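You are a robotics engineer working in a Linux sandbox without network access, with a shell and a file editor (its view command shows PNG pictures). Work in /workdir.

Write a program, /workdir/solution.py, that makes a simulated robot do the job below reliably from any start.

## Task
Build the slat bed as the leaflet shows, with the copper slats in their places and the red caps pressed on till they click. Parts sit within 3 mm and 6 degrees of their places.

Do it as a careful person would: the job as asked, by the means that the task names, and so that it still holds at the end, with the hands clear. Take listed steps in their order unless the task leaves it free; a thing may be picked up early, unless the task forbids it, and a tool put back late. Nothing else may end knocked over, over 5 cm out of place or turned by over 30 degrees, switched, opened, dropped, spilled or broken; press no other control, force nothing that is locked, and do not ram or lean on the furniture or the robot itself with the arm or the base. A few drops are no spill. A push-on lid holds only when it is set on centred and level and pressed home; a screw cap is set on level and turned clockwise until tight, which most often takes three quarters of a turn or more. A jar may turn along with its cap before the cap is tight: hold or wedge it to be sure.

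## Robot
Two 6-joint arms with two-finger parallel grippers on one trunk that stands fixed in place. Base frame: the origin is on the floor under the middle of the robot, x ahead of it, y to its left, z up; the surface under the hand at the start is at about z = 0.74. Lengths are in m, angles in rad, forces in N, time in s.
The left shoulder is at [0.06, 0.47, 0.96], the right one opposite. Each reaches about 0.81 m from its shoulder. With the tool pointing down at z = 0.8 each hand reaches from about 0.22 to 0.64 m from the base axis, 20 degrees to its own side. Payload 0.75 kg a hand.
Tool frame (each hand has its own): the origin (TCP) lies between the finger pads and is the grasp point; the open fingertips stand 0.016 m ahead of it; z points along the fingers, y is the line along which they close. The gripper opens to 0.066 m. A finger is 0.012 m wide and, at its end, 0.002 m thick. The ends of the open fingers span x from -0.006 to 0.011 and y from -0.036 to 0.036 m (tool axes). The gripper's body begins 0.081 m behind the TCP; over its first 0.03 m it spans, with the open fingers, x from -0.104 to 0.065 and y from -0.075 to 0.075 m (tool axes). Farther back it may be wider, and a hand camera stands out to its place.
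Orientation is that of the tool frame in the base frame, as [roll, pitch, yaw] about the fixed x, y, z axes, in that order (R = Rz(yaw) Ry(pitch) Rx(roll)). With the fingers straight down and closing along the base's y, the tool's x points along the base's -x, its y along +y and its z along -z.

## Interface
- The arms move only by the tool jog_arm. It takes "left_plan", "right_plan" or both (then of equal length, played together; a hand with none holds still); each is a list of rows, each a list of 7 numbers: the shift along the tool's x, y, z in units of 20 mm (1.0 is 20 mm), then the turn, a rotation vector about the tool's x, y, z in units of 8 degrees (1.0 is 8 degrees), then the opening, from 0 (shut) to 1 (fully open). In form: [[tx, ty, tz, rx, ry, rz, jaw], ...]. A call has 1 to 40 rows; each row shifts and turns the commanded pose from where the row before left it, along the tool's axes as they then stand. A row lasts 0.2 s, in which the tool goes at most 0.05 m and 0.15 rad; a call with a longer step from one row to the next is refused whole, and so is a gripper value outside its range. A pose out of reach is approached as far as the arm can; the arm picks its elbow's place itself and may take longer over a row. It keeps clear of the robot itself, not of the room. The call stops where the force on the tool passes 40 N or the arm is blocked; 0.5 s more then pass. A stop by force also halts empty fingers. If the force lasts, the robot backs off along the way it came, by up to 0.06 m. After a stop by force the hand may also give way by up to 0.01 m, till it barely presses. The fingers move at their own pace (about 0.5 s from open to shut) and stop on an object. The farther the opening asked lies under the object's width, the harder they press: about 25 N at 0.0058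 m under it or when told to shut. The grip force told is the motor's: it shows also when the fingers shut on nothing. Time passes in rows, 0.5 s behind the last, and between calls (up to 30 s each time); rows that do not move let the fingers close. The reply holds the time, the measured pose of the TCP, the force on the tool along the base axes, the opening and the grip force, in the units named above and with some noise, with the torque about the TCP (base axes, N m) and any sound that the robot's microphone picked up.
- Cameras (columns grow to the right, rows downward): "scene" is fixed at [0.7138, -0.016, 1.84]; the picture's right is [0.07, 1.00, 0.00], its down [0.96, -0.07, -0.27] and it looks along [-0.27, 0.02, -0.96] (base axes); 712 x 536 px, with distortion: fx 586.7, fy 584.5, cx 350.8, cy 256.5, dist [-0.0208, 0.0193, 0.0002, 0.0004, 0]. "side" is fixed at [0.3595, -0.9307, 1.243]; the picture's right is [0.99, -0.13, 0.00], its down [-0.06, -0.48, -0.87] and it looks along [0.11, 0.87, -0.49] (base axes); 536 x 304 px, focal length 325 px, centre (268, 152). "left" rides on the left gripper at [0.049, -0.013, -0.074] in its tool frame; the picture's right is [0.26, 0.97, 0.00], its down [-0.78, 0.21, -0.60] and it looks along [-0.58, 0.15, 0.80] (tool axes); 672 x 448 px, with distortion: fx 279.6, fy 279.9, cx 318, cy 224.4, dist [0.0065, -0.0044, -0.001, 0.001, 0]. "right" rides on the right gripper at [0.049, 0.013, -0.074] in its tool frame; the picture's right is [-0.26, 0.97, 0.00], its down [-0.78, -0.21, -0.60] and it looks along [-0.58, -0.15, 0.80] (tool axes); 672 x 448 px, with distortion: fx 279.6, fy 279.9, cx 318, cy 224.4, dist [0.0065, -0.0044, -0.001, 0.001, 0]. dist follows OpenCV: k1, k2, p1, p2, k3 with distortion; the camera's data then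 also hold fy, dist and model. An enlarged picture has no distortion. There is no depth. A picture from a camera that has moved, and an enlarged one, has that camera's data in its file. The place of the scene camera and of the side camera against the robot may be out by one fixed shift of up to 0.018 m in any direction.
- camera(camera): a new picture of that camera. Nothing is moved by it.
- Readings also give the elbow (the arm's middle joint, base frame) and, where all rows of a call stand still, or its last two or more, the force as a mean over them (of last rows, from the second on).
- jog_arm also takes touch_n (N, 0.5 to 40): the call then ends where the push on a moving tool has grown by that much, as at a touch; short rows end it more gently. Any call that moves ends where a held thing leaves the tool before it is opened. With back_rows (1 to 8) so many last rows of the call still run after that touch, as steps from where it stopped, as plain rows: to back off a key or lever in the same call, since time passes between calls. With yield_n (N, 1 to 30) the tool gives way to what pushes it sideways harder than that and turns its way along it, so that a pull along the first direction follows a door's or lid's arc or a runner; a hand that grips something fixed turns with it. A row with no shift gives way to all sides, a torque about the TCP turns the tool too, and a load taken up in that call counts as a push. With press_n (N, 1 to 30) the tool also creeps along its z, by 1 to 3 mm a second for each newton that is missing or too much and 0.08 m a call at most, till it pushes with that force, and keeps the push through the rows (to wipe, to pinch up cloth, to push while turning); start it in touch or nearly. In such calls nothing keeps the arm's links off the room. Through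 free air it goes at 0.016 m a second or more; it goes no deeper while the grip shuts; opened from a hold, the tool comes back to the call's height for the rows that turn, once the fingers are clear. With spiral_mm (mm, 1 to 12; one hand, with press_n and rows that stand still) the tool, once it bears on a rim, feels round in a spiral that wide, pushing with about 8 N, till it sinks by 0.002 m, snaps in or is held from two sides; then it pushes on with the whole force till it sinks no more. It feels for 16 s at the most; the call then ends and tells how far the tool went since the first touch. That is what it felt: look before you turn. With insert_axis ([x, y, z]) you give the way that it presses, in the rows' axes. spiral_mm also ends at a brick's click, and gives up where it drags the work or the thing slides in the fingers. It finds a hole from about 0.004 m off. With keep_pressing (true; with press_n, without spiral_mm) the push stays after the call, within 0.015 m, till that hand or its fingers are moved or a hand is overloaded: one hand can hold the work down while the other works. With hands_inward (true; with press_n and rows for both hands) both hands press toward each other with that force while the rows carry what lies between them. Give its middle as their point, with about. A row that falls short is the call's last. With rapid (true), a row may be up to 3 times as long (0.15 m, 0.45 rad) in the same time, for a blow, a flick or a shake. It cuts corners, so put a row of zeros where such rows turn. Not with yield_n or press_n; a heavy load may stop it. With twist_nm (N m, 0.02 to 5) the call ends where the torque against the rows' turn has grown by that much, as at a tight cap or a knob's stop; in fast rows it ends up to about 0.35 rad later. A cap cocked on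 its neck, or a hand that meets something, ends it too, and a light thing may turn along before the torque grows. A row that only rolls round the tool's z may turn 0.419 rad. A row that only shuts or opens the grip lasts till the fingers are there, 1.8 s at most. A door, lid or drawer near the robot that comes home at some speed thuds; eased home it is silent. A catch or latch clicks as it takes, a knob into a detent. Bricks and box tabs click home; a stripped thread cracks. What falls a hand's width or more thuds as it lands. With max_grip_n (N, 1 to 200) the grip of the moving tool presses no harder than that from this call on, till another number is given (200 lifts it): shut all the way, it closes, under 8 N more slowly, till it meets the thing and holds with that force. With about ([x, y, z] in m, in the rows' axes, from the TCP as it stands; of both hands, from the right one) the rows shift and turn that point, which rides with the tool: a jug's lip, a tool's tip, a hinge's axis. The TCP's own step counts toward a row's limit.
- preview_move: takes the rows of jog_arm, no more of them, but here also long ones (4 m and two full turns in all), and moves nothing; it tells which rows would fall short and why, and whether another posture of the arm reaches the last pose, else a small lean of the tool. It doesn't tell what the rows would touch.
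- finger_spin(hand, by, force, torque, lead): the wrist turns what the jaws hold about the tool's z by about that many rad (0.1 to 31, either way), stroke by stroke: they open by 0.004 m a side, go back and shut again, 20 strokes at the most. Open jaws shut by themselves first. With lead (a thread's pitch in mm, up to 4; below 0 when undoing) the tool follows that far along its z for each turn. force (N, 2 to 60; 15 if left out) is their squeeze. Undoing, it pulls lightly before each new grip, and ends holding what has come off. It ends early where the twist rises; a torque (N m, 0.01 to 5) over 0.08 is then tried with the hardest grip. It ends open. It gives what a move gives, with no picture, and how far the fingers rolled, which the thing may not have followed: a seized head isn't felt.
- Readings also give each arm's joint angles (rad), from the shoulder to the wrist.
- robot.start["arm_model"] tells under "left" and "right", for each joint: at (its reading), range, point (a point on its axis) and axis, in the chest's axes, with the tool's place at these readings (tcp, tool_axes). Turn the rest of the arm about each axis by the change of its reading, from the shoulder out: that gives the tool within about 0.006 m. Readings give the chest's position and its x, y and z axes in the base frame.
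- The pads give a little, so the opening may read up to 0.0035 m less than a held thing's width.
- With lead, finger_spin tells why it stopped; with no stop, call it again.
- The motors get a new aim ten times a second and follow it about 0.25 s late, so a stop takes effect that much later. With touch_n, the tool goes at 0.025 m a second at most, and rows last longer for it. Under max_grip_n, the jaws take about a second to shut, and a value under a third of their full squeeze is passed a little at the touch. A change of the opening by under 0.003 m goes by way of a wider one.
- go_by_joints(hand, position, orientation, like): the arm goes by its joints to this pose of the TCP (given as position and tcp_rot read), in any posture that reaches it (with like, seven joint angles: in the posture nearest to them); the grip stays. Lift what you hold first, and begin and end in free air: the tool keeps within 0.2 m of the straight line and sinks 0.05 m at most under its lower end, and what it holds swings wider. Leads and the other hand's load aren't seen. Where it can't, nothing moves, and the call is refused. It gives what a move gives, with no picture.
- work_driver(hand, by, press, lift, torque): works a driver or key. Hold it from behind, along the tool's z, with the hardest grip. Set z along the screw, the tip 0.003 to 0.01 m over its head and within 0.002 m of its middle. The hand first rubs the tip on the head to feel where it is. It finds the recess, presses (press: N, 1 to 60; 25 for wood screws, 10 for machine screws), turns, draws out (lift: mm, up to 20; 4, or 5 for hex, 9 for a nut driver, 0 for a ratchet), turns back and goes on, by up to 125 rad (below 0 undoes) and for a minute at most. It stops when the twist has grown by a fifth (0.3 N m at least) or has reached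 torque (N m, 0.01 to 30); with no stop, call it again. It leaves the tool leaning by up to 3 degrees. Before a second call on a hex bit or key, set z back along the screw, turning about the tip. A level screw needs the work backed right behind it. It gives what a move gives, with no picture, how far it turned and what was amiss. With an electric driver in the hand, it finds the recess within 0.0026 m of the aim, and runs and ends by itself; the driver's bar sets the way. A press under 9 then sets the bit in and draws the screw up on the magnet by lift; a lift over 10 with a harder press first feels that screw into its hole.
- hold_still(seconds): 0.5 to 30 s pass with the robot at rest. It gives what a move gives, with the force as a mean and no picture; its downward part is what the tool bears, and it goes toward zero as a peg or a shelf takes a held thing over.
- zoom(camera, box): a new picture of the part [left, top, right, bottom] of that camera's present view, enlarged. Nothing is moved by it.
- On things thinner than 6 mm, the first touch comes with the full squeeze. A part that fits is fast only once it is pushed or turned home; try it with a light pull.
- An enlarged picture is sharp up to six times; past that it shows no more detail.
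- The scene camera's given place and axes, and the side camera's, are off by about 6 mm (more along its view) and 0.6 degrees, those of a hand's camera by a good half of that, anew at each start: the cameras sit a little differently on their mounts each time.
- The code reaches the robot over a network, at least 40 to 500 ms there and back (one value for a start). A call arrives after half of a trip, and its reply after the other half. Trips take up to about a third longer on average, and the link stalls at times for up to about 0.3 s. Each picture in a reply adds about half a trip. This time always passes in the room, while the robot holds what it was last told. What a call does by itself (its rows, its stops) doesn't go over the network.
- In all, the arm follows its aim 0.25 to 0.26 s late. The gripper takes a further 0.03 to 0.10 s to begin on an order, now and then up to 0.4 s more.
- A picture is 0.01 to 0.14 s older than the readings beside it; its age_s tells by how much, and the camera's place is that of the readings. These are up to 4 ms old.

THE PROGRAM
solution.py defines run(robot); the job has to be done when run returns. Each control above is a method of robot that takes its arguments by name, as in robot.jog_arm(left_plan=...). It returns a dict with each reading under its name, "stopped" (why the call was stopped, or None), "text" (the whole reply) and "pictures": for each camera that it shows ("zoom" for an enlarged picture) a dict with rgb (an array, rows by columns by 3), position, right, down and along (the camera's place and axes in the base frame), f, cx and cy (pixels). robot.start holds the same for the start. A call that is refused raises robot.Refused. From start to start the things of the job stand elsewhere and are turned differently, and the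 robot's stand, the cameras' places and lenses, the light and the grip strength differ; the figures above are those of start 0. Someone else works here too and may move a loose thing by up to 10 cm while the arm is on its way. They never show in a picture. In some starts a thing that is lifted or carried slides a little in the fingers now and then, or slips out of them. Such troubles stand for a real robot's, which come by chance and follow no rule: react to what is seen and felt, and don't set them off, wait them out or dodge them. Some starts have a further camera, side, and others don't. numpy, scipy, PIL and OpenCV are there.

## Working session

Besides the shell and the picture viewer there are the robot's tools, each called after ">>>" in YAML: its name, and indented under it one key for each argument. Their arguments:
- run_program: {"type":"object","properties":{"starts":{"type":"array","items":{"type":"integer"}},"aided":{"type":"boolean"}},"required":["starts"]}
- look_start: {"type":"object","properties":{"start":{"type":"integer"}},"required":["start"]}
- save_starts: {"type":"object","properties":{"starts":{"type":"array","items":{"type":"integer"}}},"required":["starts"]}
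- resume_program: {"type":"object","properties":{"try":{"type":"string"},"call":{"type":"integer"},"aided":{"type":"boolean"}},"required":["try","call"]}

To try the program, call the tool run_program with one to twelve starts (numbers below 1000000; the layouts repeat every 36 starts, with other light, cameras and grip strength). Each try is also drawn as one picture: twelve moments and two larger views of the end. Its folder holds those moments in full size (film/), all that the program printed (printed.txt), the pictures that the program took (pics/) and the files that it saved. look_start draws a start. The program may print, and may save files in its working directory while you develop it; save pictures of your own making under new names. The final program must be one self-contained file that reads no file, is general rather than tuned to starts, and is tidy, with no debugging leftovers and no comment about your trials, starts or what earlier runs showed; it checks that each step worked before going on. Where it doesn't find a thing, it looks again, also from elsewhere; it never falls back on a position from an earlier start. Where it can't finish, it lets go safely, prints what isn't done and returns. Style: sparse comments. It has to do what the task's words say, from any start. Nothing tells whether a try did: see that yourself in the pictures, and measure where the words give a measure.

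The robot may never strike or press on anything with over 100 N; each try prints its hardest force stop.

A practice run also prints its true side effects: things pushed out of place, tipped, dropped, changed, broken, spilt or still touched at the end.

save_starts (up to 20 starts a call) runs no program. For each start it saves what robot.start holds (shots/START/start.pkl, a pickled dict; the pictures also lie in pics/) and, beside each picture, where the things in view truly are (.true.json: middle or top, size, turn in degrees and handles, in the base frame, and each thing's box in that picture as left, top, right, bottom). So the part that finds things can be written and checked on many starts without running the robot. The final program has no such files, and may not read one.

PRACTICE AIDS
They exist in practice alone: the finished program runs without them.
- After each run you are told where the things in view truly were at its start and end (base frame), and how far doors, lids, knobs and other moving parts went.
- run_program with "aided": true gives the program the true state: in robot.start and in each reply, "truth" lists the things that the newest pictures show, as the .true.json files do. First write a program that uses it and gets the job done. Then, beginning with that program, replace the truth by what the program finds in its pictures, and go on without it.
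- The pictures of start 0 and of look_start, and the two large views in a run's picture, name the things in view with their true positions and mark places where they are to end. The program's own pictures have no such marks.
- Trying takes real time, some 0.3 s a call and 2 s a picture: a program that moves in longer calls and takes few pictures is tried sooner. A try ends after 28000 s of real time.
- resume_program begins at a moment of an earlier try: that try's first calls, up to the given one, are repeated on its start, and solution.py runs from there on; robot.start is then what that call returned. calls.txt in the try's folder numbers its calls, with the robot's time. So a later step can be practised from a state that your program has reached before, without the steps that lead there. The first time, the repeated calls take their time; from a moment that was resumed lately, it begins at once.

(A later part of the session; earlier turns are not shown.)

View /workdir/runs/003_start14/film.png

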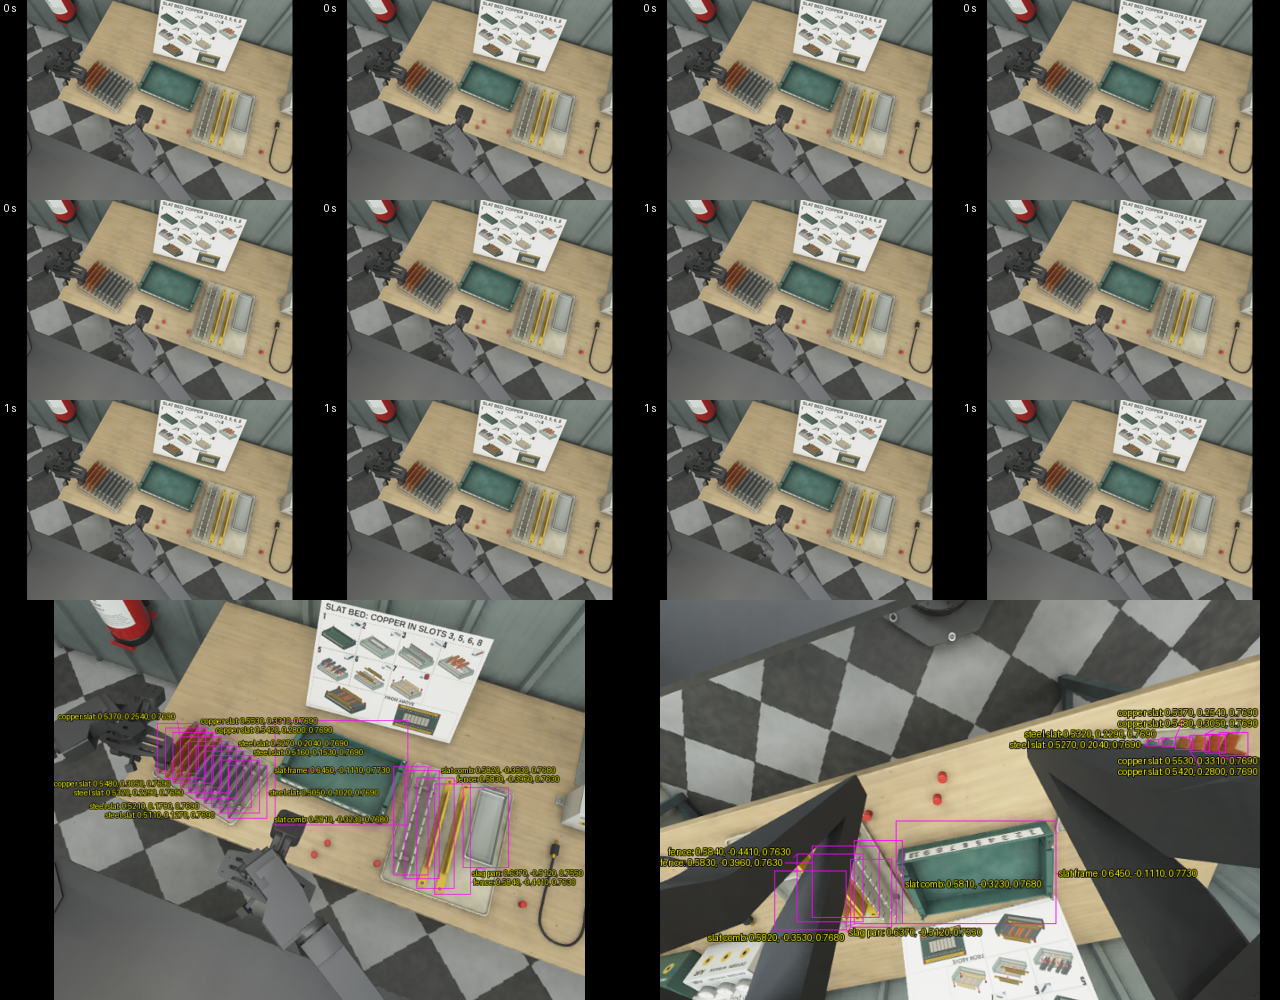

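View /workdir/v/a.png

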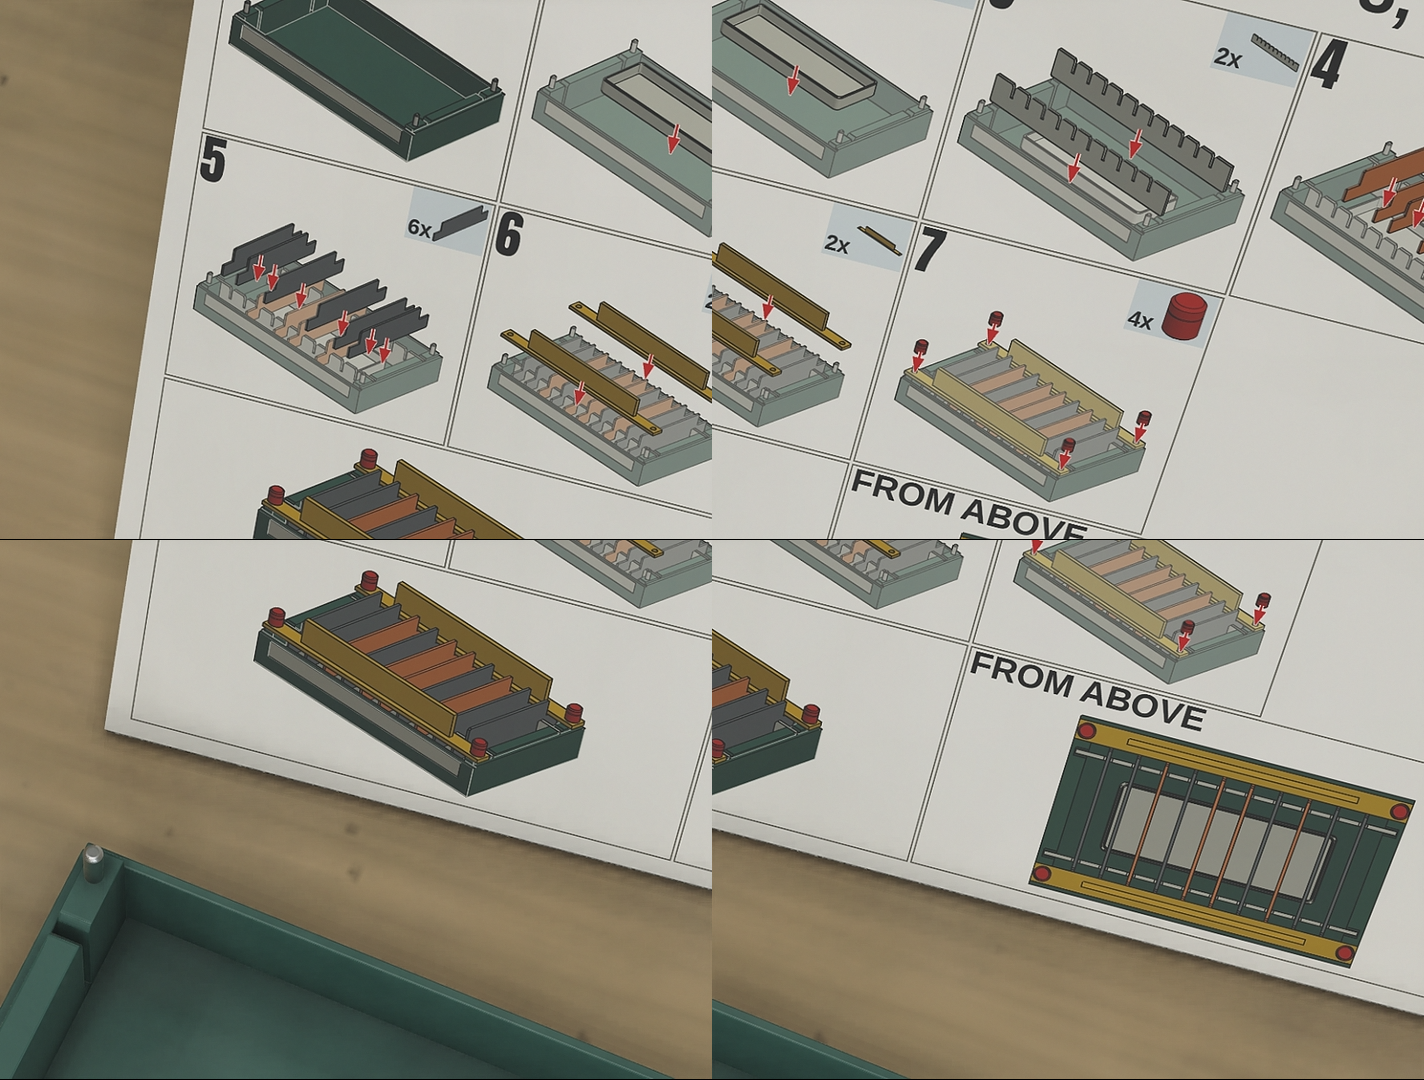

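View /workdir/v/b.png

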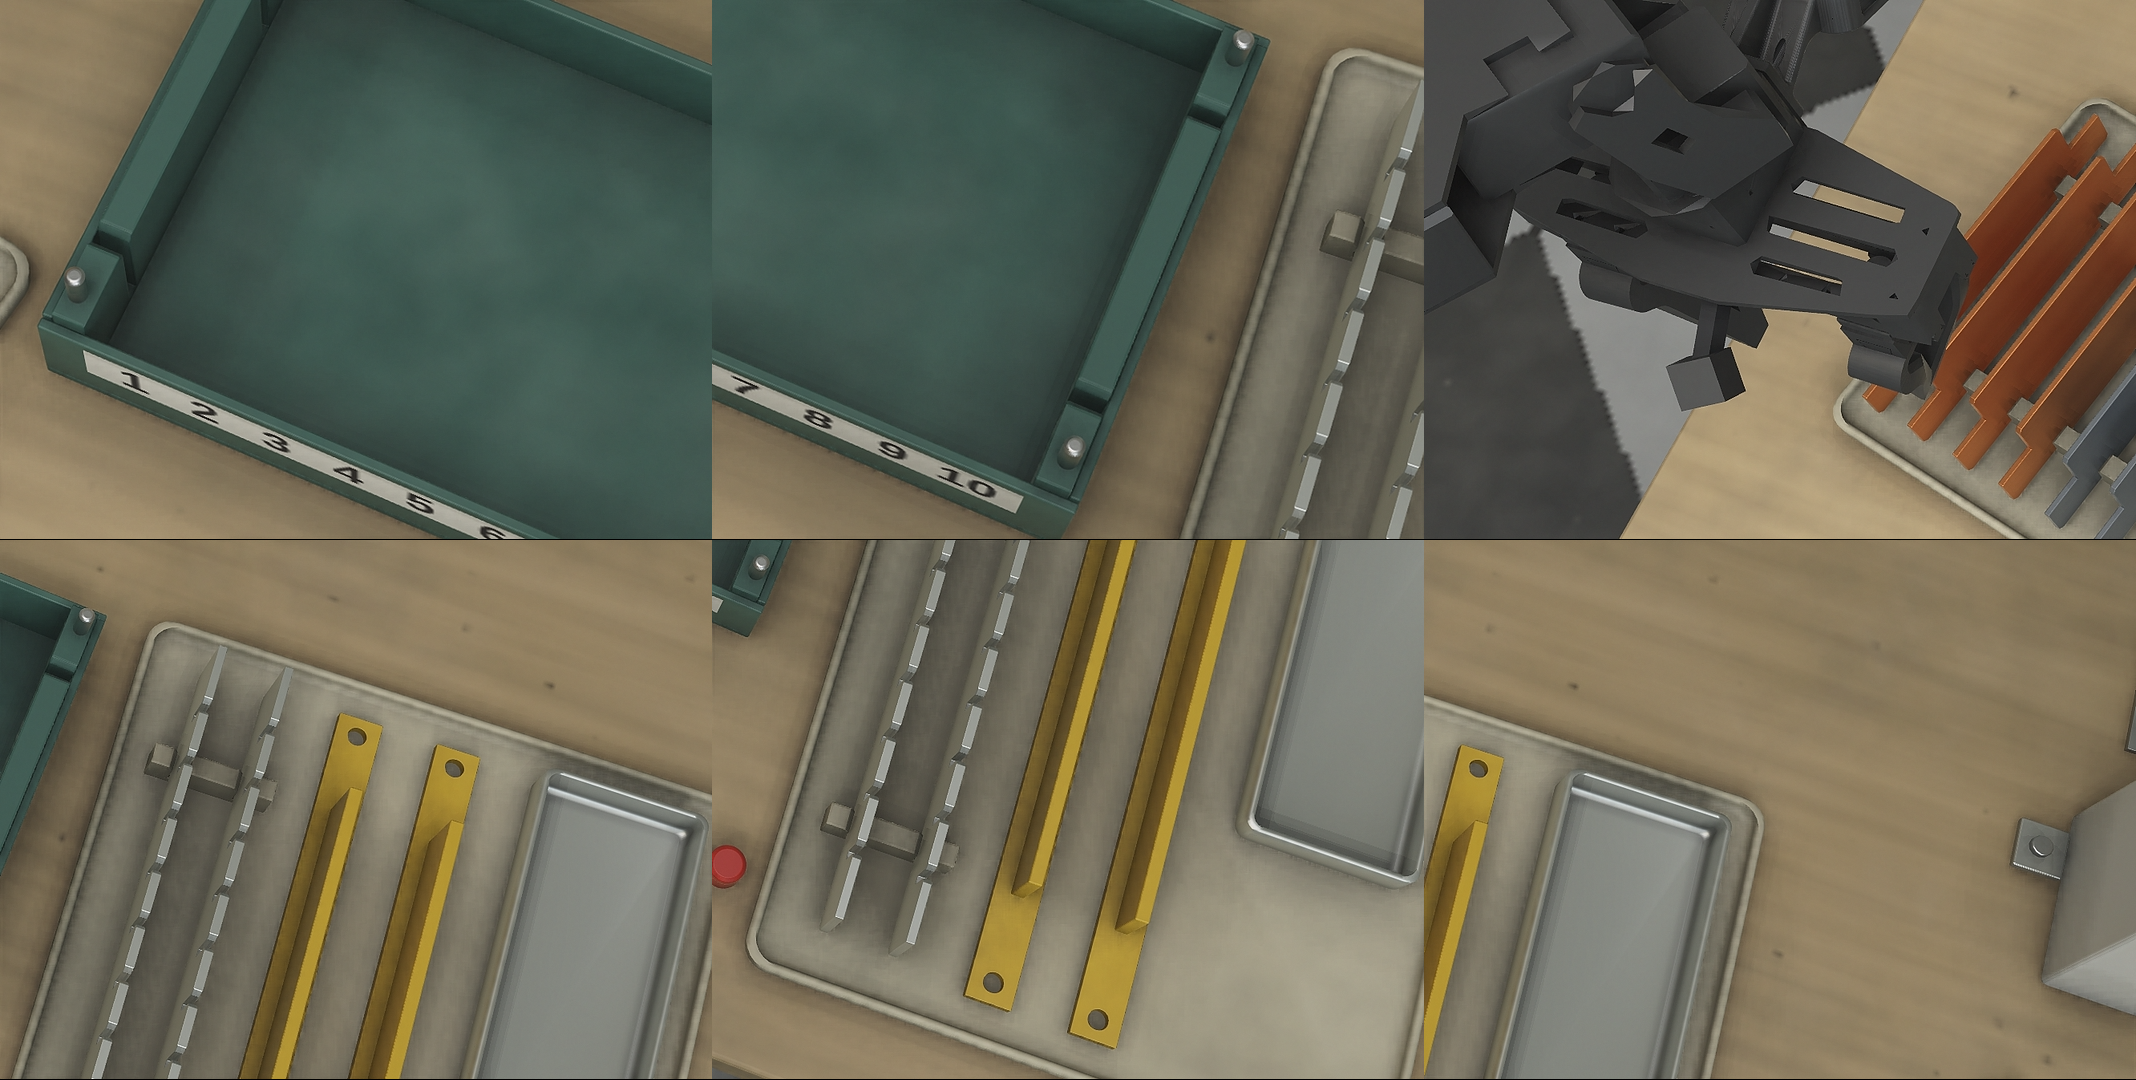

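```bash
cd /workdir; python3 -c "
import json,glob,pickle,numpy as np
names=set()
for s in range(36):
    T={}
    for f in glob.glob(f'shots/{s}/pics/*.true.json'):
        for t in json.load(open(f))['things']:
            T[(t['name'],tuple(t['centre']))]=t
            names.add((t['name'],tuple(t.keys())))
    for t in T.values():
        if t['tilt']!=0 or (t['name']=='slag pan' and t['centre'][2]!=0.755): print(s,t)
print(names)
for s in range(0,36,3):
    d=pickle.load(open(f'shots/{s}/start.pkl','rb'))
    print(s,d['left_position'],d['left_tcp_rot'],d['right_position'],d['right_tcp_rot'],d['arm_model']['left']['point'][1],d['chest position'],d['pictures']['left']['f'],d['pictures']['left']['rgb'].shape)
"
cat > solution.py <<'E'
import numpy as np, pickle, time, os
def run(robot):
    print(os.getcwd(), os.cpu_count())
    def show(r,t):
        print('dt',round(time.time()-t,2),list(r.get('pictures',{})),{k:v for k,v in r.items() if k.startswith('right_') and 'joint' not in k and 'elbow' not in k},r['time'],r['stopped'])
    t=time.time(); r=robot.jog_arm(right_plan=[[0,0,0,0,0,0,1]]); show(r,t); print(r['text'])
    t=time.time(); r=robot.jog_arm(right_plan=[[0,0,0,0,0,0,1]]); show(r,t)
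    t=time.time(); r=robot.jog_arm(right_plan=[[-1,0,0,0,0,0,1]]*3); show(r,t)
    t=time.time(); r=robot.hold_still(seconds=0.5); show(r,t)
    for i in range(5):
        t=time.time(); r=robot.jog_arm(right_plan=[[0,0.05,0,0,0,0,0]]); show(r,t)
    t=time.time(); r=robot.camera(camera='right'); print(time.time()-t,r['text'],list(r))
    t=time.time(); r=robot.zoom(camera='right',box=[200,100,420,250]); print(time.time()-t,r['text'],list(r))
    t=time.time(); r=robot.preview_move(right_plan=[[-20,0,0,0,0,0,1]]); print(time.time()-t,r['text'],list(r))
    t=time.time(); r=robot.go_by_joints(hand='right',position=[0.45,-0.2,0.95],orientation=[3.14159,0,3.14159]); show(r,t); print(r['text'])
    t=time.time(); r=robot.go_by_joints(hand='right',position=[0.451,-0.2,0.95],orientation=[3.14159,0,3.14159]); show(r,t)
    t=time.time(); r=robot.go_by_joints(hand='right',position=[0.453,-0.2,0.95],orientation=[3.14159,0,3.14159]); show(r,t)
    t=time.time(); r=robot.jog_arm(right_plan=[[0,0,0.5,0,0,0,0]]*20,touch_n=3); show(r,t); print(r['text'])
    t=time.time(); a=np.random.rand(1000,1000); [a@a for i in range(10)]; print(time.time()-t)
E
```

```text
29 {'name': 'slag pan', 'centre': [0.536, -0.527, 0.75], 'size': [0.2, 0.074, 0.02], 'yaw': 178.0, 'tilt': 0, 'foot_top_z': [0.74, 0.76]}
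31 {'name': 'slag pan', 'centre': [0.386, -0.772, 0.75], 'size': [0.2, 0.074, 0.02], 'yaw': 178.0, 'tilt': 0, 'foot_top_z': [0.74, 0.76]}
{('steel slat', ('name', 'centre', 'size', 'yaw', 'tilt', 'foot_top_z')), ('slat frame', ('name', 'centre', 'size', 'yaw', 'tilt', 'foot_top_z', 'box')), ('copper slat', ('name', 'centre', 'size', 'yaw', 'tilt', 'foot_top_z', 'box')), ('copper slat', ('name', 'centre', 'size', 'yaw', 'tilt', 'foot_top_z')), ('slag pan', ('name', 'centre', 'size', 'yaw', 'tilt', 'foot_top_z')), ('fence', ('name', 'centre', 'size', 'yaw', 'tilt', 'foot_top_z', 'box')), ('slag pan', ('name', 'centre', 'size', 'yaw', 'tilt', 'foot_top_z', 'box')), ('slat comb', ('name', 'centre', 'size', 'yaw', 'tilt', 'foot_top_z', 'box')), ('fence', ('name', 'centre', 'size', 'yaw', 'tilt', 'foot_top_z')), ('slat comb', ('name', 'centre', 'size', 'yaw', 'tilt', 'foot_top_z')), ('steel slat', ('name', 'centre', 'size', 'yaw', 'tilt', 'foot_top_z', 'box'))}
0 [0.3571, 0.2174, 1.0525] [3.13, -0.01, 3.14] [0.3502, -0.0386, 0.9628] [-3.129, -0.009, -3.138] [0.06, 0.47, 0.0] [0.0, 0.0, 0.96] 279.6 (448, 672, 3)
3 [0.3265, 0.135, 1.05] [3.127, -0.011, 3.14] [0.324, -0.1402, 0.9968] [-3.127, -0.009, -3.138] [0.06, 0.47, 0.0] [0.0, -0.0, 0.9602] 279.6 (448, 672, 3)
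6 [0.4608, 0.34, 1.0252] [3.135, -0.016, -3.142] [0.3383, -0.0978, 1.0277] [-3.128, -0.01, -3.138] [0.06, 0.47, 0.0] [-0.0001, -0.0, 0.9601] 279.6 (448, 672, 3)
9 [0.3489, 0.229, 1.0707] [3.135, -0.012, 3.14] [0.3341, -0.1113, 1.0284] [-3.128, -0.011, -3.136] [0.06, 0.47, 0.0] [-0.0, 0.0, 0.96] 279.6 (448, 672, 3)
12 [0.3739, 0.1839, 0.9981] [3.131, -0.012, 3.14] [0.3351, -0.1062, 1.0034] [-3.129, -0.014, -3.137] [0.06, 0.47, 0.0] [-0.0, 0.0, 0.96] 279.6 (448, 672, 3)
15 [0.3453, 0.3318, 1.0678] [3.135, -0.012, 3.14] [0.3428, -0.078, 0.9635] [-3.129, -0.01, -3.138] [0.06, 0.47, 0.0] [0.0, -0.0001, 0.96] 279.6 (448, 672, 3)
18 [0.2791, 0.0765, 1.0817] [3.129, -0.007, 3.136] [0.3245, -0.1383, 1.0212] [-3.129, -0.01, -3.138] [0.06, 0.47, 0.0] [0.0, 0.0001, 0.96] 279.6 (448, 672, 3)
21 [0.3966, 0.2273, 1.0131] [3.131, -0.014, 3.138] [0.3435, -0.0771, 1.0118] [-3.127, -0.008, -3.138] [0.06, 0.47, 0.0] [0.0001, -0.0001, 0.9601] 279.6 (448, 672, 3)
24 [0.4047, 0.3085, 1.0726] [3.135, -0.014, 3.14] [0.3473, -0.0563, 0.9621] [-3.126, -0.01, -3.136] [0.06, 0.47, 0.0] [-0.0, -0.0002, 0.9601] 279.6 (448, 672, 3)
27 [0.3642, 0.2042, 1.0472] [3.131, -0.012, 3.14] [0.279, -0.0728, 1.0556] [-3.127, -0.009, -3.136] [0.06, 0.47, 0.0] [0.0, 0.0002, 0.9601] 279.6 (448, 672, 3)
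30 [0.3603, 0.2116, 1.0612] [3.133, -0.012, 3.138] [0.2667, -0.1108, 1.0783] [-3.129, -0.007, -3.138] [0.06, 0.47, 0.0] [-0.0, 0.0001, 0.9599] 279.6 (448, 672, 3)
33 [0.3301, 0.2554, 1.07] [3.134, -0.014, -3.142] [0.2838, -0.0513, 1.0448] [-3.127, -0.008, -3.136] [0.06, 0.47, 0.0] [0.0, 0.0001, 0.9601] 279.6 (448, 672, 3)
```

>>> run_program:
  starts: [0]

```text
start 0: the program ran to its end; ended at 13 s after 16 calls; force stops 0; side effects: none; picture: runs/004_start0/film.png
truly, at the start (base frame, m): slat frame middle [0.448, -0.006, 0.773], turned -144.0 degrees; slag pan middle [0.537, -0.407, 0.755], turned 0.0 degrees; slat comb middle [0.485, -0.217, 0.768], turned 0.0 degrees; slat comb middle [0.485, -0.247, 0.768], turned 0.0 degrees; steel slat middle [0.477, 0.333, 0.769], turned -1.0 degrees; steel slat middle [0.477, 0.307, 0.769], turned -1.0 degrees; copper slat middle [0.479, 0.437, 0.769], turned -1.0 degrees; steel slat middle [0.476, 0.281, 0.769], turned -1.0 degrees; copper slat middle [0.479, 0.411, 0.769], turned -1.0 degrees; copper slat middle [0.478, 0.385, 0.769], turned -1.0 degrees; steel slat middle [0.476, 0.255, 0.769], turned -1.0 degrees; copper slat middle [0.478, 0.359, 0.769], turned -1.0 degrees; steel slat middle [0.476, 0.229, 0.769], turned -1.0 degrees; steel slat middle [0.475, 0.203, 0.769], turned -1.0 degrees; fence middle [0.485, -0.29, 0.763], turned 0.0 degrees; fence middle [0.485, -0.335, 0.763], turned 0.0 degrees
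truly, at the end (base frame, m): slat frame middle [0.448, -0.006, 0.773], turned -144.0 degrees; slag pan middle [0.537, -0.407, 0.755], turned 0.0 degrees; slat comb middle [0.485, -0.217, 0.768], turned 0.0 degrees; slat comb middle [0.485, -0.247, 0.768], turned 0.0 degrees; steel slat middle [0.477, 0.333, 0.769], turned -1.0 degrees; steel slat middle [0.477, 0.307, 0.769], turned -1.0 degrees; copper slat middle [0.479, 0.437, 0.769], turned -1.0 degrees; steel slat middle [0.476, 0.281, 0.769], turned -1.0 degrees; copper slat middle [0.479, 0.411, 0.769], turned -1.0 degrees; copper slat middle [0.478, 0.385, 0.769], turned -1.0 degrees; steel slat middle [0.476, 0.255, 0.769], turned -1.0 degrees; copper slat middle [0.478, 0.359, 0.769], turned -1.0 degrees; steel slat middle [0.476, 0.229, 0.769], turned -1.0 degrees; steel slat middle [0.475, 0.203, 0.769], turned -1.0 degrees; fence middle [0.485, -0.29, 0.763], turned 0.0 degrees; fence middle [0.485, -0.335, 0.763], turned 0.0 degrees
8.9} 9.9 None
time: 9.9
left_position: [0.3571, 0.2176, 1.0523]
left_tcp_rot: [3.128, -0.01, 3.14]
left_force: [1.7, -0.7, 0.6]
left_ft_torque: [-0.05, 0.06, -0.02]
left_opening: 0.0661
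left_grasp_force: 0.1
left_joint angles: [0.705, 0.113, 0.0, 1.456, -0.003, 1.59, 0.703]
left_elbow: [0.133, 0.4109, 1.2507]
right_position: [0.4482, -0.2006, 0.9336]
right_tcp_rot: [-3.121, -0.033, 3.14]
right_force: [11.1, 7.5, -0.7]
right_ft_torque: [-0.07, 0.23, -0.07]
right_opening: 0.0
right_grasp_force: 18.9
right_joint angles: [0.606, 0.466, 0.0, 1.332, 0.002, 1.382, 0.606]
right_elbow: [0.2147, -0.3636, 1.2004]
chest position: [0.0, 0.0, 0.96]
chest axes: [[1.0, 0.0, 0.0], [0.0, 1.0, 0.0], [0.0, 0.0, 1.0]]
dt 0.43 [] {'right_position': [0.448, -0.2007, 0.9335], 'right_tcp_rot': [-3.121, -0.033, -3.142], 'right_force': [7.9, 5.3, 0.0], 'right_ft_torque': [-0.17, 0.24, -0.06], 'right_opening': 0.0, 'right_grasp_force': 18.5} 10.7 None
dt 1.3 [] {'right_position': [0.4484, -0.2005, 0.9341], 'right_tcp_rot': [-3.122, -0.031, -3.14], 'right_force': [-1.4, -0.7, -3.3], 'right_ft_torque': [0.1, -0.05, -0.05], 'right_opening': 0.0, 'right_grasp_force': 18.3} 11.5 None
dt 0.64 [] {'right_position': [0.4502, -0.2005, 0.9335], 'right_tcp_rot': [-3.128, -0.024, -3.14], 'right_force': [-2.6, -2.1, -1.5], 'right_ft_torque': [0.09, -0.25, 0.01], 'right_opening': 0.0, 'right_grasp_force': 18.6} 12.6 stopped in row 2 (right hand): the force on the tool changed by as much as was asked; the commanded pose now lies on the row's line, as far along as the tool got
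time: 12.6
left_position: [0.357, 0.2177, 1.0523]
left_tcp_rot: [3.128, -0.01, 3.14]
left_force: [0.8, -0.6, -0.2]
left_ft_torque: [-0.05, 0.02, -0.01]
left_opening: 0.0661
left_grasp_force: 0.1
left_joint angles: [0.707, 0.112, 0.0, 1.457, -0.003, 1.59, 0.703]
left_elbow: [0.133, 0.4109, 1.2507]
right_position: [0.4502, -0.2005, 0.9335]
right_tcp_rot: [-3.128, -0.024, -3.14]
right_force: [-2.6, -2.1, -1.5]
right_ft_torque: [0.09, -0.25, 0.01]
right_opening: 0.0
right_grasp_force: 18.6
right_joint angles: [0.604, 0.466, 0.0, 1.335, 0.003, 1.368, 0.6]
right_elbow: [0.2147, -0.3636, 1.2004]
right joints allow a turn about the tool's z of: [2.443, -3.665]
chest position: [0.0, 0.0, 0.96]
chest axes: [[1.0, 0.0, 0.0], [0.0, 1.0, 0.0], [0.0, 0.0, 1.0]]
stopped in row 2 (right hand): the force on the tool changed by as much as was asked; the commanded pose now lies on the row's line, as far along as the tool got
0.36034727096557617
```

```bash
cd /workdir; grep -v '^left_\|^chest\|^right_' runs/004_start0/printed.txt | cut -c1-420; ls runs/004_start0/ runs/004_start0/pics
```

```text
/workdir/runs/004_start0 2
dt 0.76 [] {'right_position': [0.3501, -0.0393, 0.9632], 'right_tcp_rot': [-3.126, -0.01, -3.138], 'right_force': [-6.2, -8.1, -3.4], 'right_mean force': [-3.46, -5.24, -1.95], 'right_ft_torque': [0.18, -0.19, -0.01], 'right_opening': 0.066, 'right_grasp_force': 0.0} 0.8 None
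time: 0.8
right joints allow a turn about the tool's z of: [2.094, -4.014]
dt 0.68 [] {'right_position': [0.3501, -0.0392, 0.9633], 'right_tcp_rot': [-3.127, -0.01, -3.138], 'right_force': [-4.6, -6.4, -1.9], 'right_mean force': [-5.16, -7.79, -2.95], 'right_ft_torque': [0.1, -0.16, 0.0], 'right_opening': 0.066, 'right_grasp_force': 0.2} 1.5 None
dt 0.76 [] {'right_position': [0.41, -0.0401, 0.9656], 'right_tcp_rot': [-3.131, -0.009, 3.142], 'right_force': [-9.2, -11.4, -3.4], 'right_ft_torque': [0.1, -0.11, -0.04], 'right_opening': 0.066, 'right_grasp_force': 0.2} 2.7 None
dt 0.87 [] {'right_position': [0.4102, -0.0399, 0.9657], 'right_tcp_rot': [-3.131, -0.009, 3.142], 'right_force': [-11.8, -13.0, -2.9], 'right_mean force': [-10.27, -12.82, -3.79], 'right_ft_torque': [0.15, -0.16, 0.01], 'right_opening': 0.066, 'right_grasp_force': 0.0} 3.7 None
dt 0.85 [] {'right_position': [0.4097, -0.0384, 0.9656], 'right_tcp_rot': [-3.135, -0.007, -3.14], 'right_force': [-2.6, -4.1, 0.3], 'right_ft_torque': [-0.05, -0.02, -0.04], 'right_opening': 0.0, 'right_grasp_force': 18.5} 5.0 None
dt 1.33 [] {'right_position': [0.4104, -0.0375, 0.9657], 'right_tcp_rot': [-3.135, -0.007, -3.14], 'right_force': [-11.0, -12.4, -4.8], 'right_ft_torque': [0.13, -0.2, 0.01], 'right_opening': 0.0, 'right_grasp_force': 18.6} 5.8 None
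dt 0.68 [] {'right_position': [0.4111, -0.0371, 0.966], 'right_tcp_rot': [-3.136, -0.007, -3.14], 'right_force': [-10.6, -13.2, -4.2], 'right_ft_torque': [0.16, -0.21, 0.02], 'right_opening': 0.0, 'right_grasp_force': 18.8} 6.5 None
dt 0.68 [] {'right_position': [0.4114, -0.036, 0.966], 'right_tcp_rot': [-3.136, -0.005, -3.14], 'right_force': [-10.4, -12.4, -3.6], 'right_ft_torque': [0.13, -0.22, -0.02], 'right_opening': 0.0, 'right_grasp_force': 18.5} 7.3 None
dt 0.68 [] {'right_position': [0.4113, -0.035, 0.9656], 'right_tcp_rot': [-3.136, -0.007, -3.14], 'right_force': [-9.7, -13.6, -3.7], 'right_ft_torque': [0.13, -0.19, 0.01], 'right_opening': 0.0, 'right_grasp_force': 18.5} 8.0 None
1.1771562099456787 taken ['stopped', 'text', 'taken', 'pictures']
0.817061185836792 3.00 times; it has an f, cx and cy of its own ['stopped', 'text', '3.00 times; it has an f, cx and cy of its own', 'pictures']
0.29013490676879883 right hand would fall short: row 1 (row 1: the arm is stretched; short by 0.387 m and 0.0 rad; no clear posture reaches the last pose from here) ['stopped', 'text', 'right hand would fall short', 'pictures']
dt 1.44 [] {'right_position': [0.4482, -0.2006, 0.9336], 'right_tcp_rot': [-3.121, -0.033, 3.14], 'right_force': [11.1, 7.5, -0.7], 'right_ft_torque': [-0.07, 0.23, -0.07], 'right_opening': 0.0, 'right_grasp_force': 18.9} 9.9 None
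time: 9.9
dt 0.43 [] {'right_position': [0.448, -0.2007, 0.9335], 'right_tcp_rot': [-3.121, -0.033, -3.142], 'right_force': [7.9, 5.3, 0.0], 'right_ft_torque': [-0.17, 0.24, -0.06], 'right_opening': 0.0, 'right_grasp_force': 18.5} 10.7 None
dt 1.3 [] {'right_position': [0.4484, -0.2005, 0.9341], 'right_tcp_rot': [-3.122, -0.031, -3.14], 'right_force': [-1.4, -0.7, -3.3], 'right_ft_torque': [0.1, -0.05, -0.05], 'right_opening': 0.0, 'right_grasp_force': 18.3} 11.5 None
dt 0.64 [] {'right_position': [0.4502, -0.2005, 0.9335], 'right_tcp_rot': [-3.128, -0.024, -3.14], 'right_force': [-2.6, -2.1, -1.5], 'right_ft_torque': [0.09, -0.25, 0.01], 'right_opening': 0.0, 'right_grasp_force': 18.6} 12.6 stopped in row 2 (right hand): the force on the tool changed by as much as was asked; the commanded pose now lies on the row's line, as far along as the tool got
time: 12.6
right joints allow a turn about the tool's z of: [2.443, -3.665]
stopped in row 2 (right hand): the force on the tool changed by as much as was asked; the commanded pose now lies on the row's line, as far along as the tool got
0.36034727096557617
runs/004_start0/:
calls.txt
film
film.png
pics
printed.txt
solution.py

runs/004_start0/pics:
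000_left.json
000_left.png
000_right.json
000_right.png
000_scene.json
000_scene.png
000_side.json
000_side.png
011_right.json
011_right.png
012_zoom.json
012_zoom.png
```

```bash
mkdir -p /workdir/dev; cd /workdir; cat > dev/lib0.py <<'E'
import numpy as np, pickle, time
from scipy.spatial.transform import Rotation as Rot
def T_of(p,R):
    T=np.eye(4); T[:3,:3]=R; T[:3,3]=p; return T
def read(r,h): return T_of(r[h+'_position'],Rot.from_euler('xyz',r[h+'_tcp_rot']).as_matrix())
def down(p,yaw=0,pitch=0,roll=0):
    # yaw: heading of the camera's view; pitch: fingers lean forward
    R=Rot.from_euler('z',yaw,degrees=True)*Rot.from_euler('y',-pitch,degrees=True)*Rot.from_euler('x',roll,degrees=True)*Rot.from_euler('y',180,degrees=True)
    return T_of(p,R.as_matrix())
class Bot:
    def __init__(s,robot):
        s.r=robot; s.last=robot.start; s.cmd={h:read(robot.start,h) for h in('left','right')}; s.jaw={'left':1.,'right':1.}; s.log=[]; s.n=0
    def call(s,name,**k):
        r=getattr(s.r,name)(**k); s.n+=1
        if 'time' in r: s.last=r
        s.log.append(dict(n=s.n,name=name,args=k,reply={a:b for a,b in r.items()},cmd={h:T.copy() for h,T in s.cmd.items()},last={a:b for a,b in s.last.items() if a!='pictures'}))
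        return r
    def save(s,f='log.pkl'): pickle.dump((s.r.start,s.log),open(f,'wb'))
    def joints(s,h,T):
        s.cmd[h]=T.copy()
        return s.call('go_by_joints',hand=h,position=T[:3,3].tolist(),orientation=Rot.from_matrix(T[:3,:3]).as_euler('xyz').tolist())
    def move(s,h,T,jaw=None,step=0.03,rest=0,**k):
        if jaw is not None: s.jaw[h]=jaw
        A=s.cmd[h]; d=T[:3,3]-A[:3,3]; w=Rot.from_matrix(A[:3,:3].T@T[:3,:3]).as_rotvec()
        n=int(max(1,np.ceil(np.linalg.norm(d)/step),np.ceil(np.linalg.norm(w)/0.12)))
        rows=[]
        for i in range(n):
            R=A[:3,:3]@Rot.from_rotvec(w*i/n).as_matrix()
            rows.append([*(R.T@d/n/0.02),*(np.degrees(w/n)/8),s.jaw[h]])
        rows+= [[0]*6+[s.jaw[h]]]*rest
        s.cmd[h]=T.copy()
        r=s.call('jog_arm',**{h+'_plan':[[float(x) for x in q] for q in rows]},**k)
        if r['stopped']: print('STOP',r['stopped'])
        return r
    def shift(s,h,d,**k):
        T=s.cmd[h].copy(); T[:3,3]+=d; return s.move(h,T,**k)
    def pose(s,h): return read(s.last,h)
    def err(s,h):
        M=s.pose(h); C=s.cmd[h]
        return ((M[:3,3]-C[:3,3])*1000).round(1), np.degrees(Rot.from_matrix(M[:3,:3]@C[:3,:3].T).as_rotvec()).round(2)
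    def cam(s,c): return s.call('camera',camera=c)['pictures'][c]
    def zoom(s,c,box): return s.call('zoom',camera=c,box=[float(b) for b in box])['pictures']['zoom']
def proj(c,p):
    d=np.array(p)-c['position']
    return np.array([c['cx']+c['f']*d@c['right']/(d@c['along']), c['cy']+c['f']*d@c['down']/(d@c['along'])])
E
cat > solution.py <<'E'
import sys; sys.path.insert(0,'/workdir/dev')
from lib0 import *
def run(robot):
    b=Bot(robot); h='right'
    b.joints(h,down([0.45,-0.2,0.92])); print('joints',*b.err(h),b.last['right_force'])
    b.call('hold_still',seconds=3); print('hold',*b.err(h),b.last['right_force'])
    for ax in range(3):
        for st in [1,1,1,1,-1,-1,-1,-1,-1,-1,3,3,-3,-3,10,-10,30,-30]:
            d=np.zeros(3); d[ax]=st/1000
            p0=b.pose(h)[:3,3]
            b.shift(h,d); print(ax,st,((b.pose(h)[:3,3]-p0)*1000).round(1),*b.err(h),b.last['right_force'])
    b.call('hold_still',seconds=3); print('hold',*b.err(h),b.last['right_force'])
    b.save()
E
```

```text
(no output)
```

>>> run_program:
  starts: [0]

```text
start 0: the program ran to its end; ended at 50 s after 57 calls; force stops 0; side effects: none; picture: runs/005_start0/film.png
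truly, at the start (base frame, m): slat frame middle [0.448, -0.006, 0.773], turned -144.0 degrees; slag pan middle [0.537, -0.407, 0.755], turned 0.0 degrees; slat comb middle [0.485, -0.217, 0.768], turned 0.0 degrees; slat comb middle [0.485, -0.247, 0.768], turned 0.0 degrees; steel slat middle [0.477, 0.333, 0.769], turned -1.0 degrees; steel slat middle [0.477, 0.307, 0.769], turned -1.0 degrees; copper slat middle [0.479, 0.437, 0.769], turned -1.0 degrees; steel slat middle [0.476, 0.281, 0.769], turned -1.0 degrees; copper slat middle [0.479, 0.411, 0.769], turned -1.0 degrees; copper slat middle [0.478, 0.385, 0.769], turned -1.0 degrees; steel slat middle [0.476, 0.255, 0.769], turned -1.0 degrees; copper slat middle [0.478, 0.359, 0.769], turned -1.0 degrees; steel slat middle [0.476, 0.229, 0.769], turned -1.0 degrees; steel slat middle [0.475, 0.203, 0.769], turned -1.0 degrees; fence middle [0.485, -0.29, 0.763], turned 0.0 degrees; fence middle [0.485, -0.335, 0.763], turned 0.0 degrees
truly, at the end (base frame, m): slat frame middle [0.448, -0.006, 0.773], turned -144.0 degrees; slag pan middle [0.537, -0.407, 0.755], turned 0.0 degrees; slat comb middle [0.485, -0.217, 0.768], turned 0.0 degrees; slat comb middle [0.485, -0.247, 0.768], turned 0.0 degrees; steel slat middle [0.477, 0.333, 0.769], turned -1.0 degrees; steel slat middle [0.477, 0.307, 0.769], turned -1.0 degrees; copper slat middle [0.479, 0.437, 0.769], turned -1.0 degrees; steel slat middle [0.476, 0.281, 0.769], turned -1.0 degrees; copper slat middle [0.479, 0.411, 0.769], turned -1.0 degrees; copper slat middle [0.478, 0.385, 0.769], turned -1.0 degrees; steel slat middle [0.476, 0.255, 0.769], turned -1.0 degrees; copper slat middle [0.478, 0.359, 0.769], turned -1.0 degrees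; steel slat middle [0.476, 0.229, 0.769], turned -1.0 degrees; steel slat middle [0.475, 0.203, 0.769], turned -1.0 degrees; fence middle [0.485, -0.29, 0.763], turned 0.0 degrees; fence middle [0.485, -0.335, 0.763], turned 0.0 degrees
8 -0.07] [5.3, 4.0, -1.7]
1 -1 [0.  0.  0.1] [ -2.9  -1.5 -13.7] [-1.12  1.72 -0.07] [3.7, 3.3, -1.2]
1 -1 [0.  0.  0.1] [ -2.9  -0.5 -13.6] [-1.12  1.72 -0.07] [6.3, 4.5, -0.6]
1 -1 [-0.4 -0.7 -1.4] [ -3.3  -0.2 -15. ] [-1.12  1.72 -0.07] [9.1, 6.0, -0.2]
1 -1 [-0.2 -1.2 -1.4] [ -3.5  -0.4 -16.4] [-1.18  1.78 -0.19] [9.4, 7.3, -1.2]
1 -1 [ 0.8 -1.2  0.1] [ -2.7  -0.6 -16.3] [-1.18  1.78 -0.19] [10.1, 6.0, -0.9]
1 3 [0.  0.  0.1] [ -2.7  -3.6 -16.2] [-1.18  1.78 -0.19] [1.5, 1.0, -3.8]
1 3 [-1.3  3.2  1.4] [ -4.   -3.4 -14.8] [-1.12  1.66 -0.01] [-1.8, -1.4, -3.7]
1 -3 [1.1 0.  0.9] [ -2.9  -0.4 -13.9] [-1.01  1.61 -0.08] [2.6, 2.0, -1.5]
1 -3 [ 0.6 -3.  -1.2] [ -2.3  -0.4 -15.1] [-1.06  1.72 -0.19] [8.3, 6.1, -0.4]
1 10 [-1.   6.6  4.1] [ -3.3  -3.8 -11. ] [-0.78  1.32 -0.02] [-4.9, -3.6, -1.8]
1 -10 [ 0.9 -7.6 -4.5] [ -2.4  -1.4 -15.5] [-1.17  1.89 -0.3 ] [9.2, 7.1, -1.4]
1 30 [-1.  28.4  7.5] [-3.4 -3.  -8. ] [-0.61  0.8   0.21] [-8.4, -4.5, -1.2]
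1 -30 [  1.3 -29.5  -8.8] [ -2.1  -2.5 -16.8] [-1.17  1.89 -0.36] [9.7, 6.7, -0.3]
2 1 [-0.7 -0.3 -0.2] [ -2.8  -2.8 -18. ] [-1.29  1.9  -0.41] [5.3, 2.7, -3.5]
2 1 [-0.2 -0.2  0.2] [ -3.   -3.  -18.8] [-1.29  2.01 -0.36] [3.1, 2.1, -4.7]
2 1 [-0.4 -0.2  1. ] [ -3.4  -3.2 -18.8] [-1.29  2.01 -0.36] [3.2, 2.7, -4.2]
2 1 [0.1 0.  1.2] [ -3.3  -3.2 -18.6] [-1.4   2.12 -0.35] [0.4, 0.0, -4.9]
2 -1 [0.1 0.1 0.2] [ -3.2  -3.1 -17.4] [-1.29  2.01 -0.36] [4.2, 1.9, -3.1]
2 -1 [0.  0.  0.2] [ -3.2  -3.1 -16.2] [-1.29  2.01 -0.36] [4.4, 3.7, -2.6]
2 -1 [-0.1  0.2  0.2] [ -3.3  -2.9 -15. ] [-1.29  2.01 -0.36] [5.8, 2.7, -1.9]
2 -1 [1.  0.4 0.1] [ -2.3  -2.5 -13.9] [-1.23  1.78 -0.36] [6.1, 4.2, -1.2]
2 -1 [0.4 0.3 0.1] [ -1.9  -2.2 -12.8] [-1.12  1.72 -0.3 ] [5.9, 4.3, -0.2]
2 -1 [ 0.4  0.2 -0.2] [ -1.5  -2.  -12. ] [-1.    1.49 -0.25] [6.1, 5.0, 0.4]
2 3 [-0.1 -0.1  0. ] [ -1.6  -2.1 -15. ] [-1.    1.49 -0.25] [4.4, 2.7, -2.2]
2 3 [-1.5 -0.8  0.4] [ -3.1  -2.9 -17.6] [-1.29  1.89 -0.3 ] [1.2, -0.4, -4.8]
2 -3 [0.1 0.1 0.3] [ -3.   -2.8 -14.3] [-1.29  1.89 -0.3 ] [4.4, 3.0, -1.3]
2 -3 [1.2 1.  0.1] [ -1.8  -1.8 -11.2] [-1.    1.49 -0.31] [5.7, 4.3, 0.1]
2 10 [-1.  -1.   2.5] [ -2.8  -2.8 -18.7] [-1.4   2.12 -0.29] [2.6, 0.8, -5.0]
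2 -10 [ 1.2  1.1 -2. ] [ -1.6  -1.7 -10.7] [-0.89  1.43 -0.31] [7.5, 5.1, 0.9]
2 30 [-1.  -0.1 20.7] [ -2.6  -1.8 -20. ] [-1.4   2.12 -0.29] [1.5, 0.6, -4.5]
2 -30 [  1.4   0.8 -13.6] [-1.2 -1.  -3.6] [-0.49  0.8  -0.2 ] [1.5, 1.6, 3.0]
hold [-1.2 -0.9 -4.8] [-0.49  0.8  -0.2 ] [1.1, 0.2, 2.3]
```

```bash
cd /workdir; cat $(ls -d runs/* | tail -1)/printed.txt
```

```text
joints [ -1.1  -2.8 -16.1] [-1.28  1.9  -0.59] [9.7, 6.5, -1.2]
hold [ -1.9  -2.1 -15.6] [-1.17  1.89 -0.36] [9.4, 6.5, -0.8]
0 1 [0.  0.  0.1] [ -2.9  -2.1 -15.5] [-1.17  1.89 -0.36] [6.5, 4.6, -1.7]
0 1 [0.  0.1 0.2] [ -3.9  -2.  -15.3] [-1.17  1.95 -0.3 ] [1.5, 1.6, -2.8]
0 1 [0.4 0.  0.2] [ -4.5  -2.  -15.1] [-1.18  1.84 -0.19] [-0.9, -1.3, -3.3]
0 1 [0.5 0.  0.4] [ -5.   -2.  -14.7] [-1.12  1.72 -0.19] [-1.7, -1.3, -3.0]
0 -1 [0.1 0.3 0.3] [ -3.9  -1.7 -14.4] [-1.12  1.72 -0.19] [-1.8, -1.8, -2.5]
0 -1 [0.1 0.  0.2] [ -2.8  -1.7 -14.2] [-1.12  1.72 -0.19] [3.2, 1.9, -1.2]
0 -1 [-0.3 -0.1 -0.2] [ -2.1  -1.8 -14.4] [-1.12  1.72 -0.19] [8.9, 6.4, -0.2]
0 -1 [-1.1 -0.9 -1.6] [ -2.2  -2.7 -16. ] [-1.18  1.89 -0.19] [10.6, 6.0, -1.2]
0 -1 [0.  0.  0.1] [ -1.2  -2.7 -15.9] [-1.18  1.89 -0.19] [9.0, 5.0, -1.2]
0 -1 [-1.8  0.2 -0.3] [ -2.   -2.5 -16.2] [-1.29  1.89 -0.07] [9.7, 7.2, -1.4]
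0 3 [0.7 0.5 0.8] [ -4.3  -2.  -15.4] [-1.18  1.83 -0.07] [-1.5, -1.9, -3.0]
0 3 [2.6 0.8 3.2] [ -4.7  -1.2 -12.2] [-0.89  1.38 -0.2 ] [-4.1, -2.6, -2.5]
0 -3 [ 0.  -0.1  0.1] [ -1.7  -1.3 -12.1] [-0.89  1.38 -0.2 ] [4.5, 2.8, -0.3]
0 -3 [-2.7 -1.5 -3.6] [ -1.4  -2.8 -15.7] [-1.18  1.89 -0.07] [9.4, 6.5, -0.2]
0 10 [8.3 1.4 9.6] [-3.1 -1.4 -6.1] [-0.55  0.8  -0.2 ] [-7.3, -4.2, -1.4]
0 -10 [-7.8 -0.8 -8.7] [ -0.9  -2.2 -14.8] [-1.18  1.78  0.04] [9.2, 4.9, -0.3]
0 30 [28.  -0.4  9. ] [-2.9 -2.6 -5.8] [-0.49  0.92 -0.37] [-8.2, -5.5, -0.5]
0 -30 [-28.8   0.8  -8. ] [ -1.7  -1.8 -13.8] [-1.18  1.89  0.04] [9.6, 6.6, -1.2]
1 1 [-0.2 -0.1 -0.2] [ -1.9  -2.9 -14. ] [-1.18  1.89 -0.07] [10.0, 7.4, -0.2]
1 1 [-0.3  0.6  0.1] [ -2.2  -3.3 -13.9] [-1.18  1.78 -0.07] [6.5, 4.1, -0.9]
1 1 [-0.4  0.8  0. ] [ -2.6  -3.5 -13.9] [-1.18  1.78 -0.07] [0.2, -0.1, -2.5]
1 1 [-0.4  0.9  0. ] [ -3.   -3.6 -13.9] [-1.18  1.78 -0.07] [-0.7, 0.3, -2.9]
1 -1 [0.1 0.1 0.1] [ -2.9  -2.5 -13.8] [-1.18  1.78 -0.07] [5.3, 4.0, -1.7]
1 -1 [0.  0.  0.1] [ -2.9  -1.5 -13.7] [-1.12  1.72 -0.07] [3.7, 3.3, -1.2]
1 -1 [0.  0.  0.1] [ -2.9  -0.5 -13.6] [-1.12  1.72 -0.07] [6.3, 4.5, -0.6]
1 -1 [-0.4 -0.7 -1.4] [ -3.3  -0.2 -15. ] [-1.12  1.72 -0.07] [9.1, 6.0, -0.2]
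1 -1 [-0.2 -1.2 -1.4] [ -3.5  -0.4 -16.4] [-1.18  1.78 -0.19] [9.4, 7.3, -1.2]
1 -1 [ 0.8 -1.2  0.1] [ -2.7  -0.6 -16.3] [-1.18  1.78 -0.19] [10.1, 6.0, -0.9]
1 3 [0.  0.  0.1] [ -2.7  -3.6 -16.2] [-1.18  1.78 -0.19] [1.5, 1.0, -3.8]
1 3 [-1.3  3.2  1.4] [ -4.   -3.4 -14.8] [-1.12  1.66 -0.01] [-1.8, -1.4, -3.7]
1 -3 [1.1 0.  0.9] [ -2.9  -0.4 -13.9] [-1.01  1.61 -0.08] [2.6, 2.0, -1.5]
1 -3 [ 0.6 -3.  -1.2] [ -2.3  -0.4 -15.1] [-1.06  1.72 -0.19] [8.3, 6.1, -0.4]
1 10 [-1.   6.6  4.1] [ -3.3  -3.8 -11. ] [-0.78  1.32 -0.02] [-4.9, -3.6, -1.8]
1 -10 [ 0.9 -7.6 -4.5] [ -2.4  -1.4 -15.5] [-1.17  1.89 -0.3 ] [9.2, 7.1, -1.4]
1 30 [-1.  28.4  7.5] [-3.4 -3.  -8. ] [-0.61  0.8   0.21] [-8.4, -4.5, -1.2]
1 -30 [  1.3 -29.5  -8.8] [ -2.1  -2.5 -16.8] [-1.17  1.89 -0.36] [9.7, 6.7, -0.3]
2 1 [-0.7 -0.3 -0.2] [ -2.8  -2.8 -18. ] [-1.29  1.9  -0.41] [5.3, 2.7, -3.5]
2 1 [-0.2 -0.2  0.2] [ -3.   -3.  -18.8] [-1.29  2.01 -0.36] [3.1, 2.1, -4.7]
2 1 [-0.4 -0.2  1. ] [ -3.4  -3.2 -18.8] [-1.29  2.01 -0.36] [3.2, 2.7, -4.2]
2 1 [0.1 0.  1.2] [ -3.3  -3.2 -18.6] [-1.4   2.12 -0.35] [0.4, 0.0, -4.9]
2 -1 [0.1 0.1 0.2] [ -3.2  -3.1 -17.4] [-1.29  2.01 -0.36] [4.2, 1.9, -3.1]
2 -1 [0.  0.  0.2] [ -3.2  -3.1 -16.2] [-1.29  2.01 -0.36] [4.4, 3.7, -2.6]
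2 -1 [-0.1  0.2  0.2] [ -3.3  -2.9 -15. ] [-1.29  2.01 -0.36] [5.8, 2.7, -1.9]
2 -1 [1.  0.4 0.1] [ -2.3  -2.5 -13.9] [-1.23  1.78 -0.36] [6.1, 4.2, -1.2]
2 -1 [0.4 0.3 0.1] [ -1.9  -2.2 -12.8] [-1.12  1.72 -0.3 ] [5.9, 4.3, -0.2]
2 -1 [ 0.4  0.2 -0.2] [ -1.5  -2.  -12. ] [-1.    1.49 -0.25] [6.1, 5.0, 0.4]
2 3 [-0.1 -0.1  0. ] [ -1.6  -2.1 -15. ] [-1.    1.49 -0.25] [4.4, 2.7, -2.2]
2 3 [-1.5 -0.8  0.4] [ -3.1  -2.9 -17.6] [-1.29  1.89 -0.3 ] [1.2, -0.4, -4.8]
2 -3 [0.1 0.1 0.3] [ -3.   -2.8 -14.3] [-1.29  1.89 -0.3 ] [4.4, 3.0, -1.3]
2 -3 [1.2 1.  0.1] [ -1.8  -1.8 -11.2] [-1.    1.49 -0.31] [5.7, 4.3, 0.1]
2 10 [-1.  -1.   2.5] [ -2.8  -2.8 -18.7] [-1.4   2.12 -0.29] [2.6, 0.8, -5.0]
2 -10 [ 1.2  1.1 -2. ] [ -1.6  -1.7 -10.7] [-0.89  1.43 -0.31] [7.5, 5.1, 0.9]
2 30 [-1.  -0.1 20.7] [ -2.6  -1.8 -20. ] [-1.4   2.12 -0.29] [1.5, 0.6, -4.5]
2 -30 [  1.4   0.8 -13.6] [-1.2 -1.  -3.6] [-0.49  0.8  -0.2 ] [1.5, 1.6, 3.0]
hold [-1.2 -0.9 -4.8] [-0.49  0.8  -0.2 ] [1.1, 0.2, 2.3]
```

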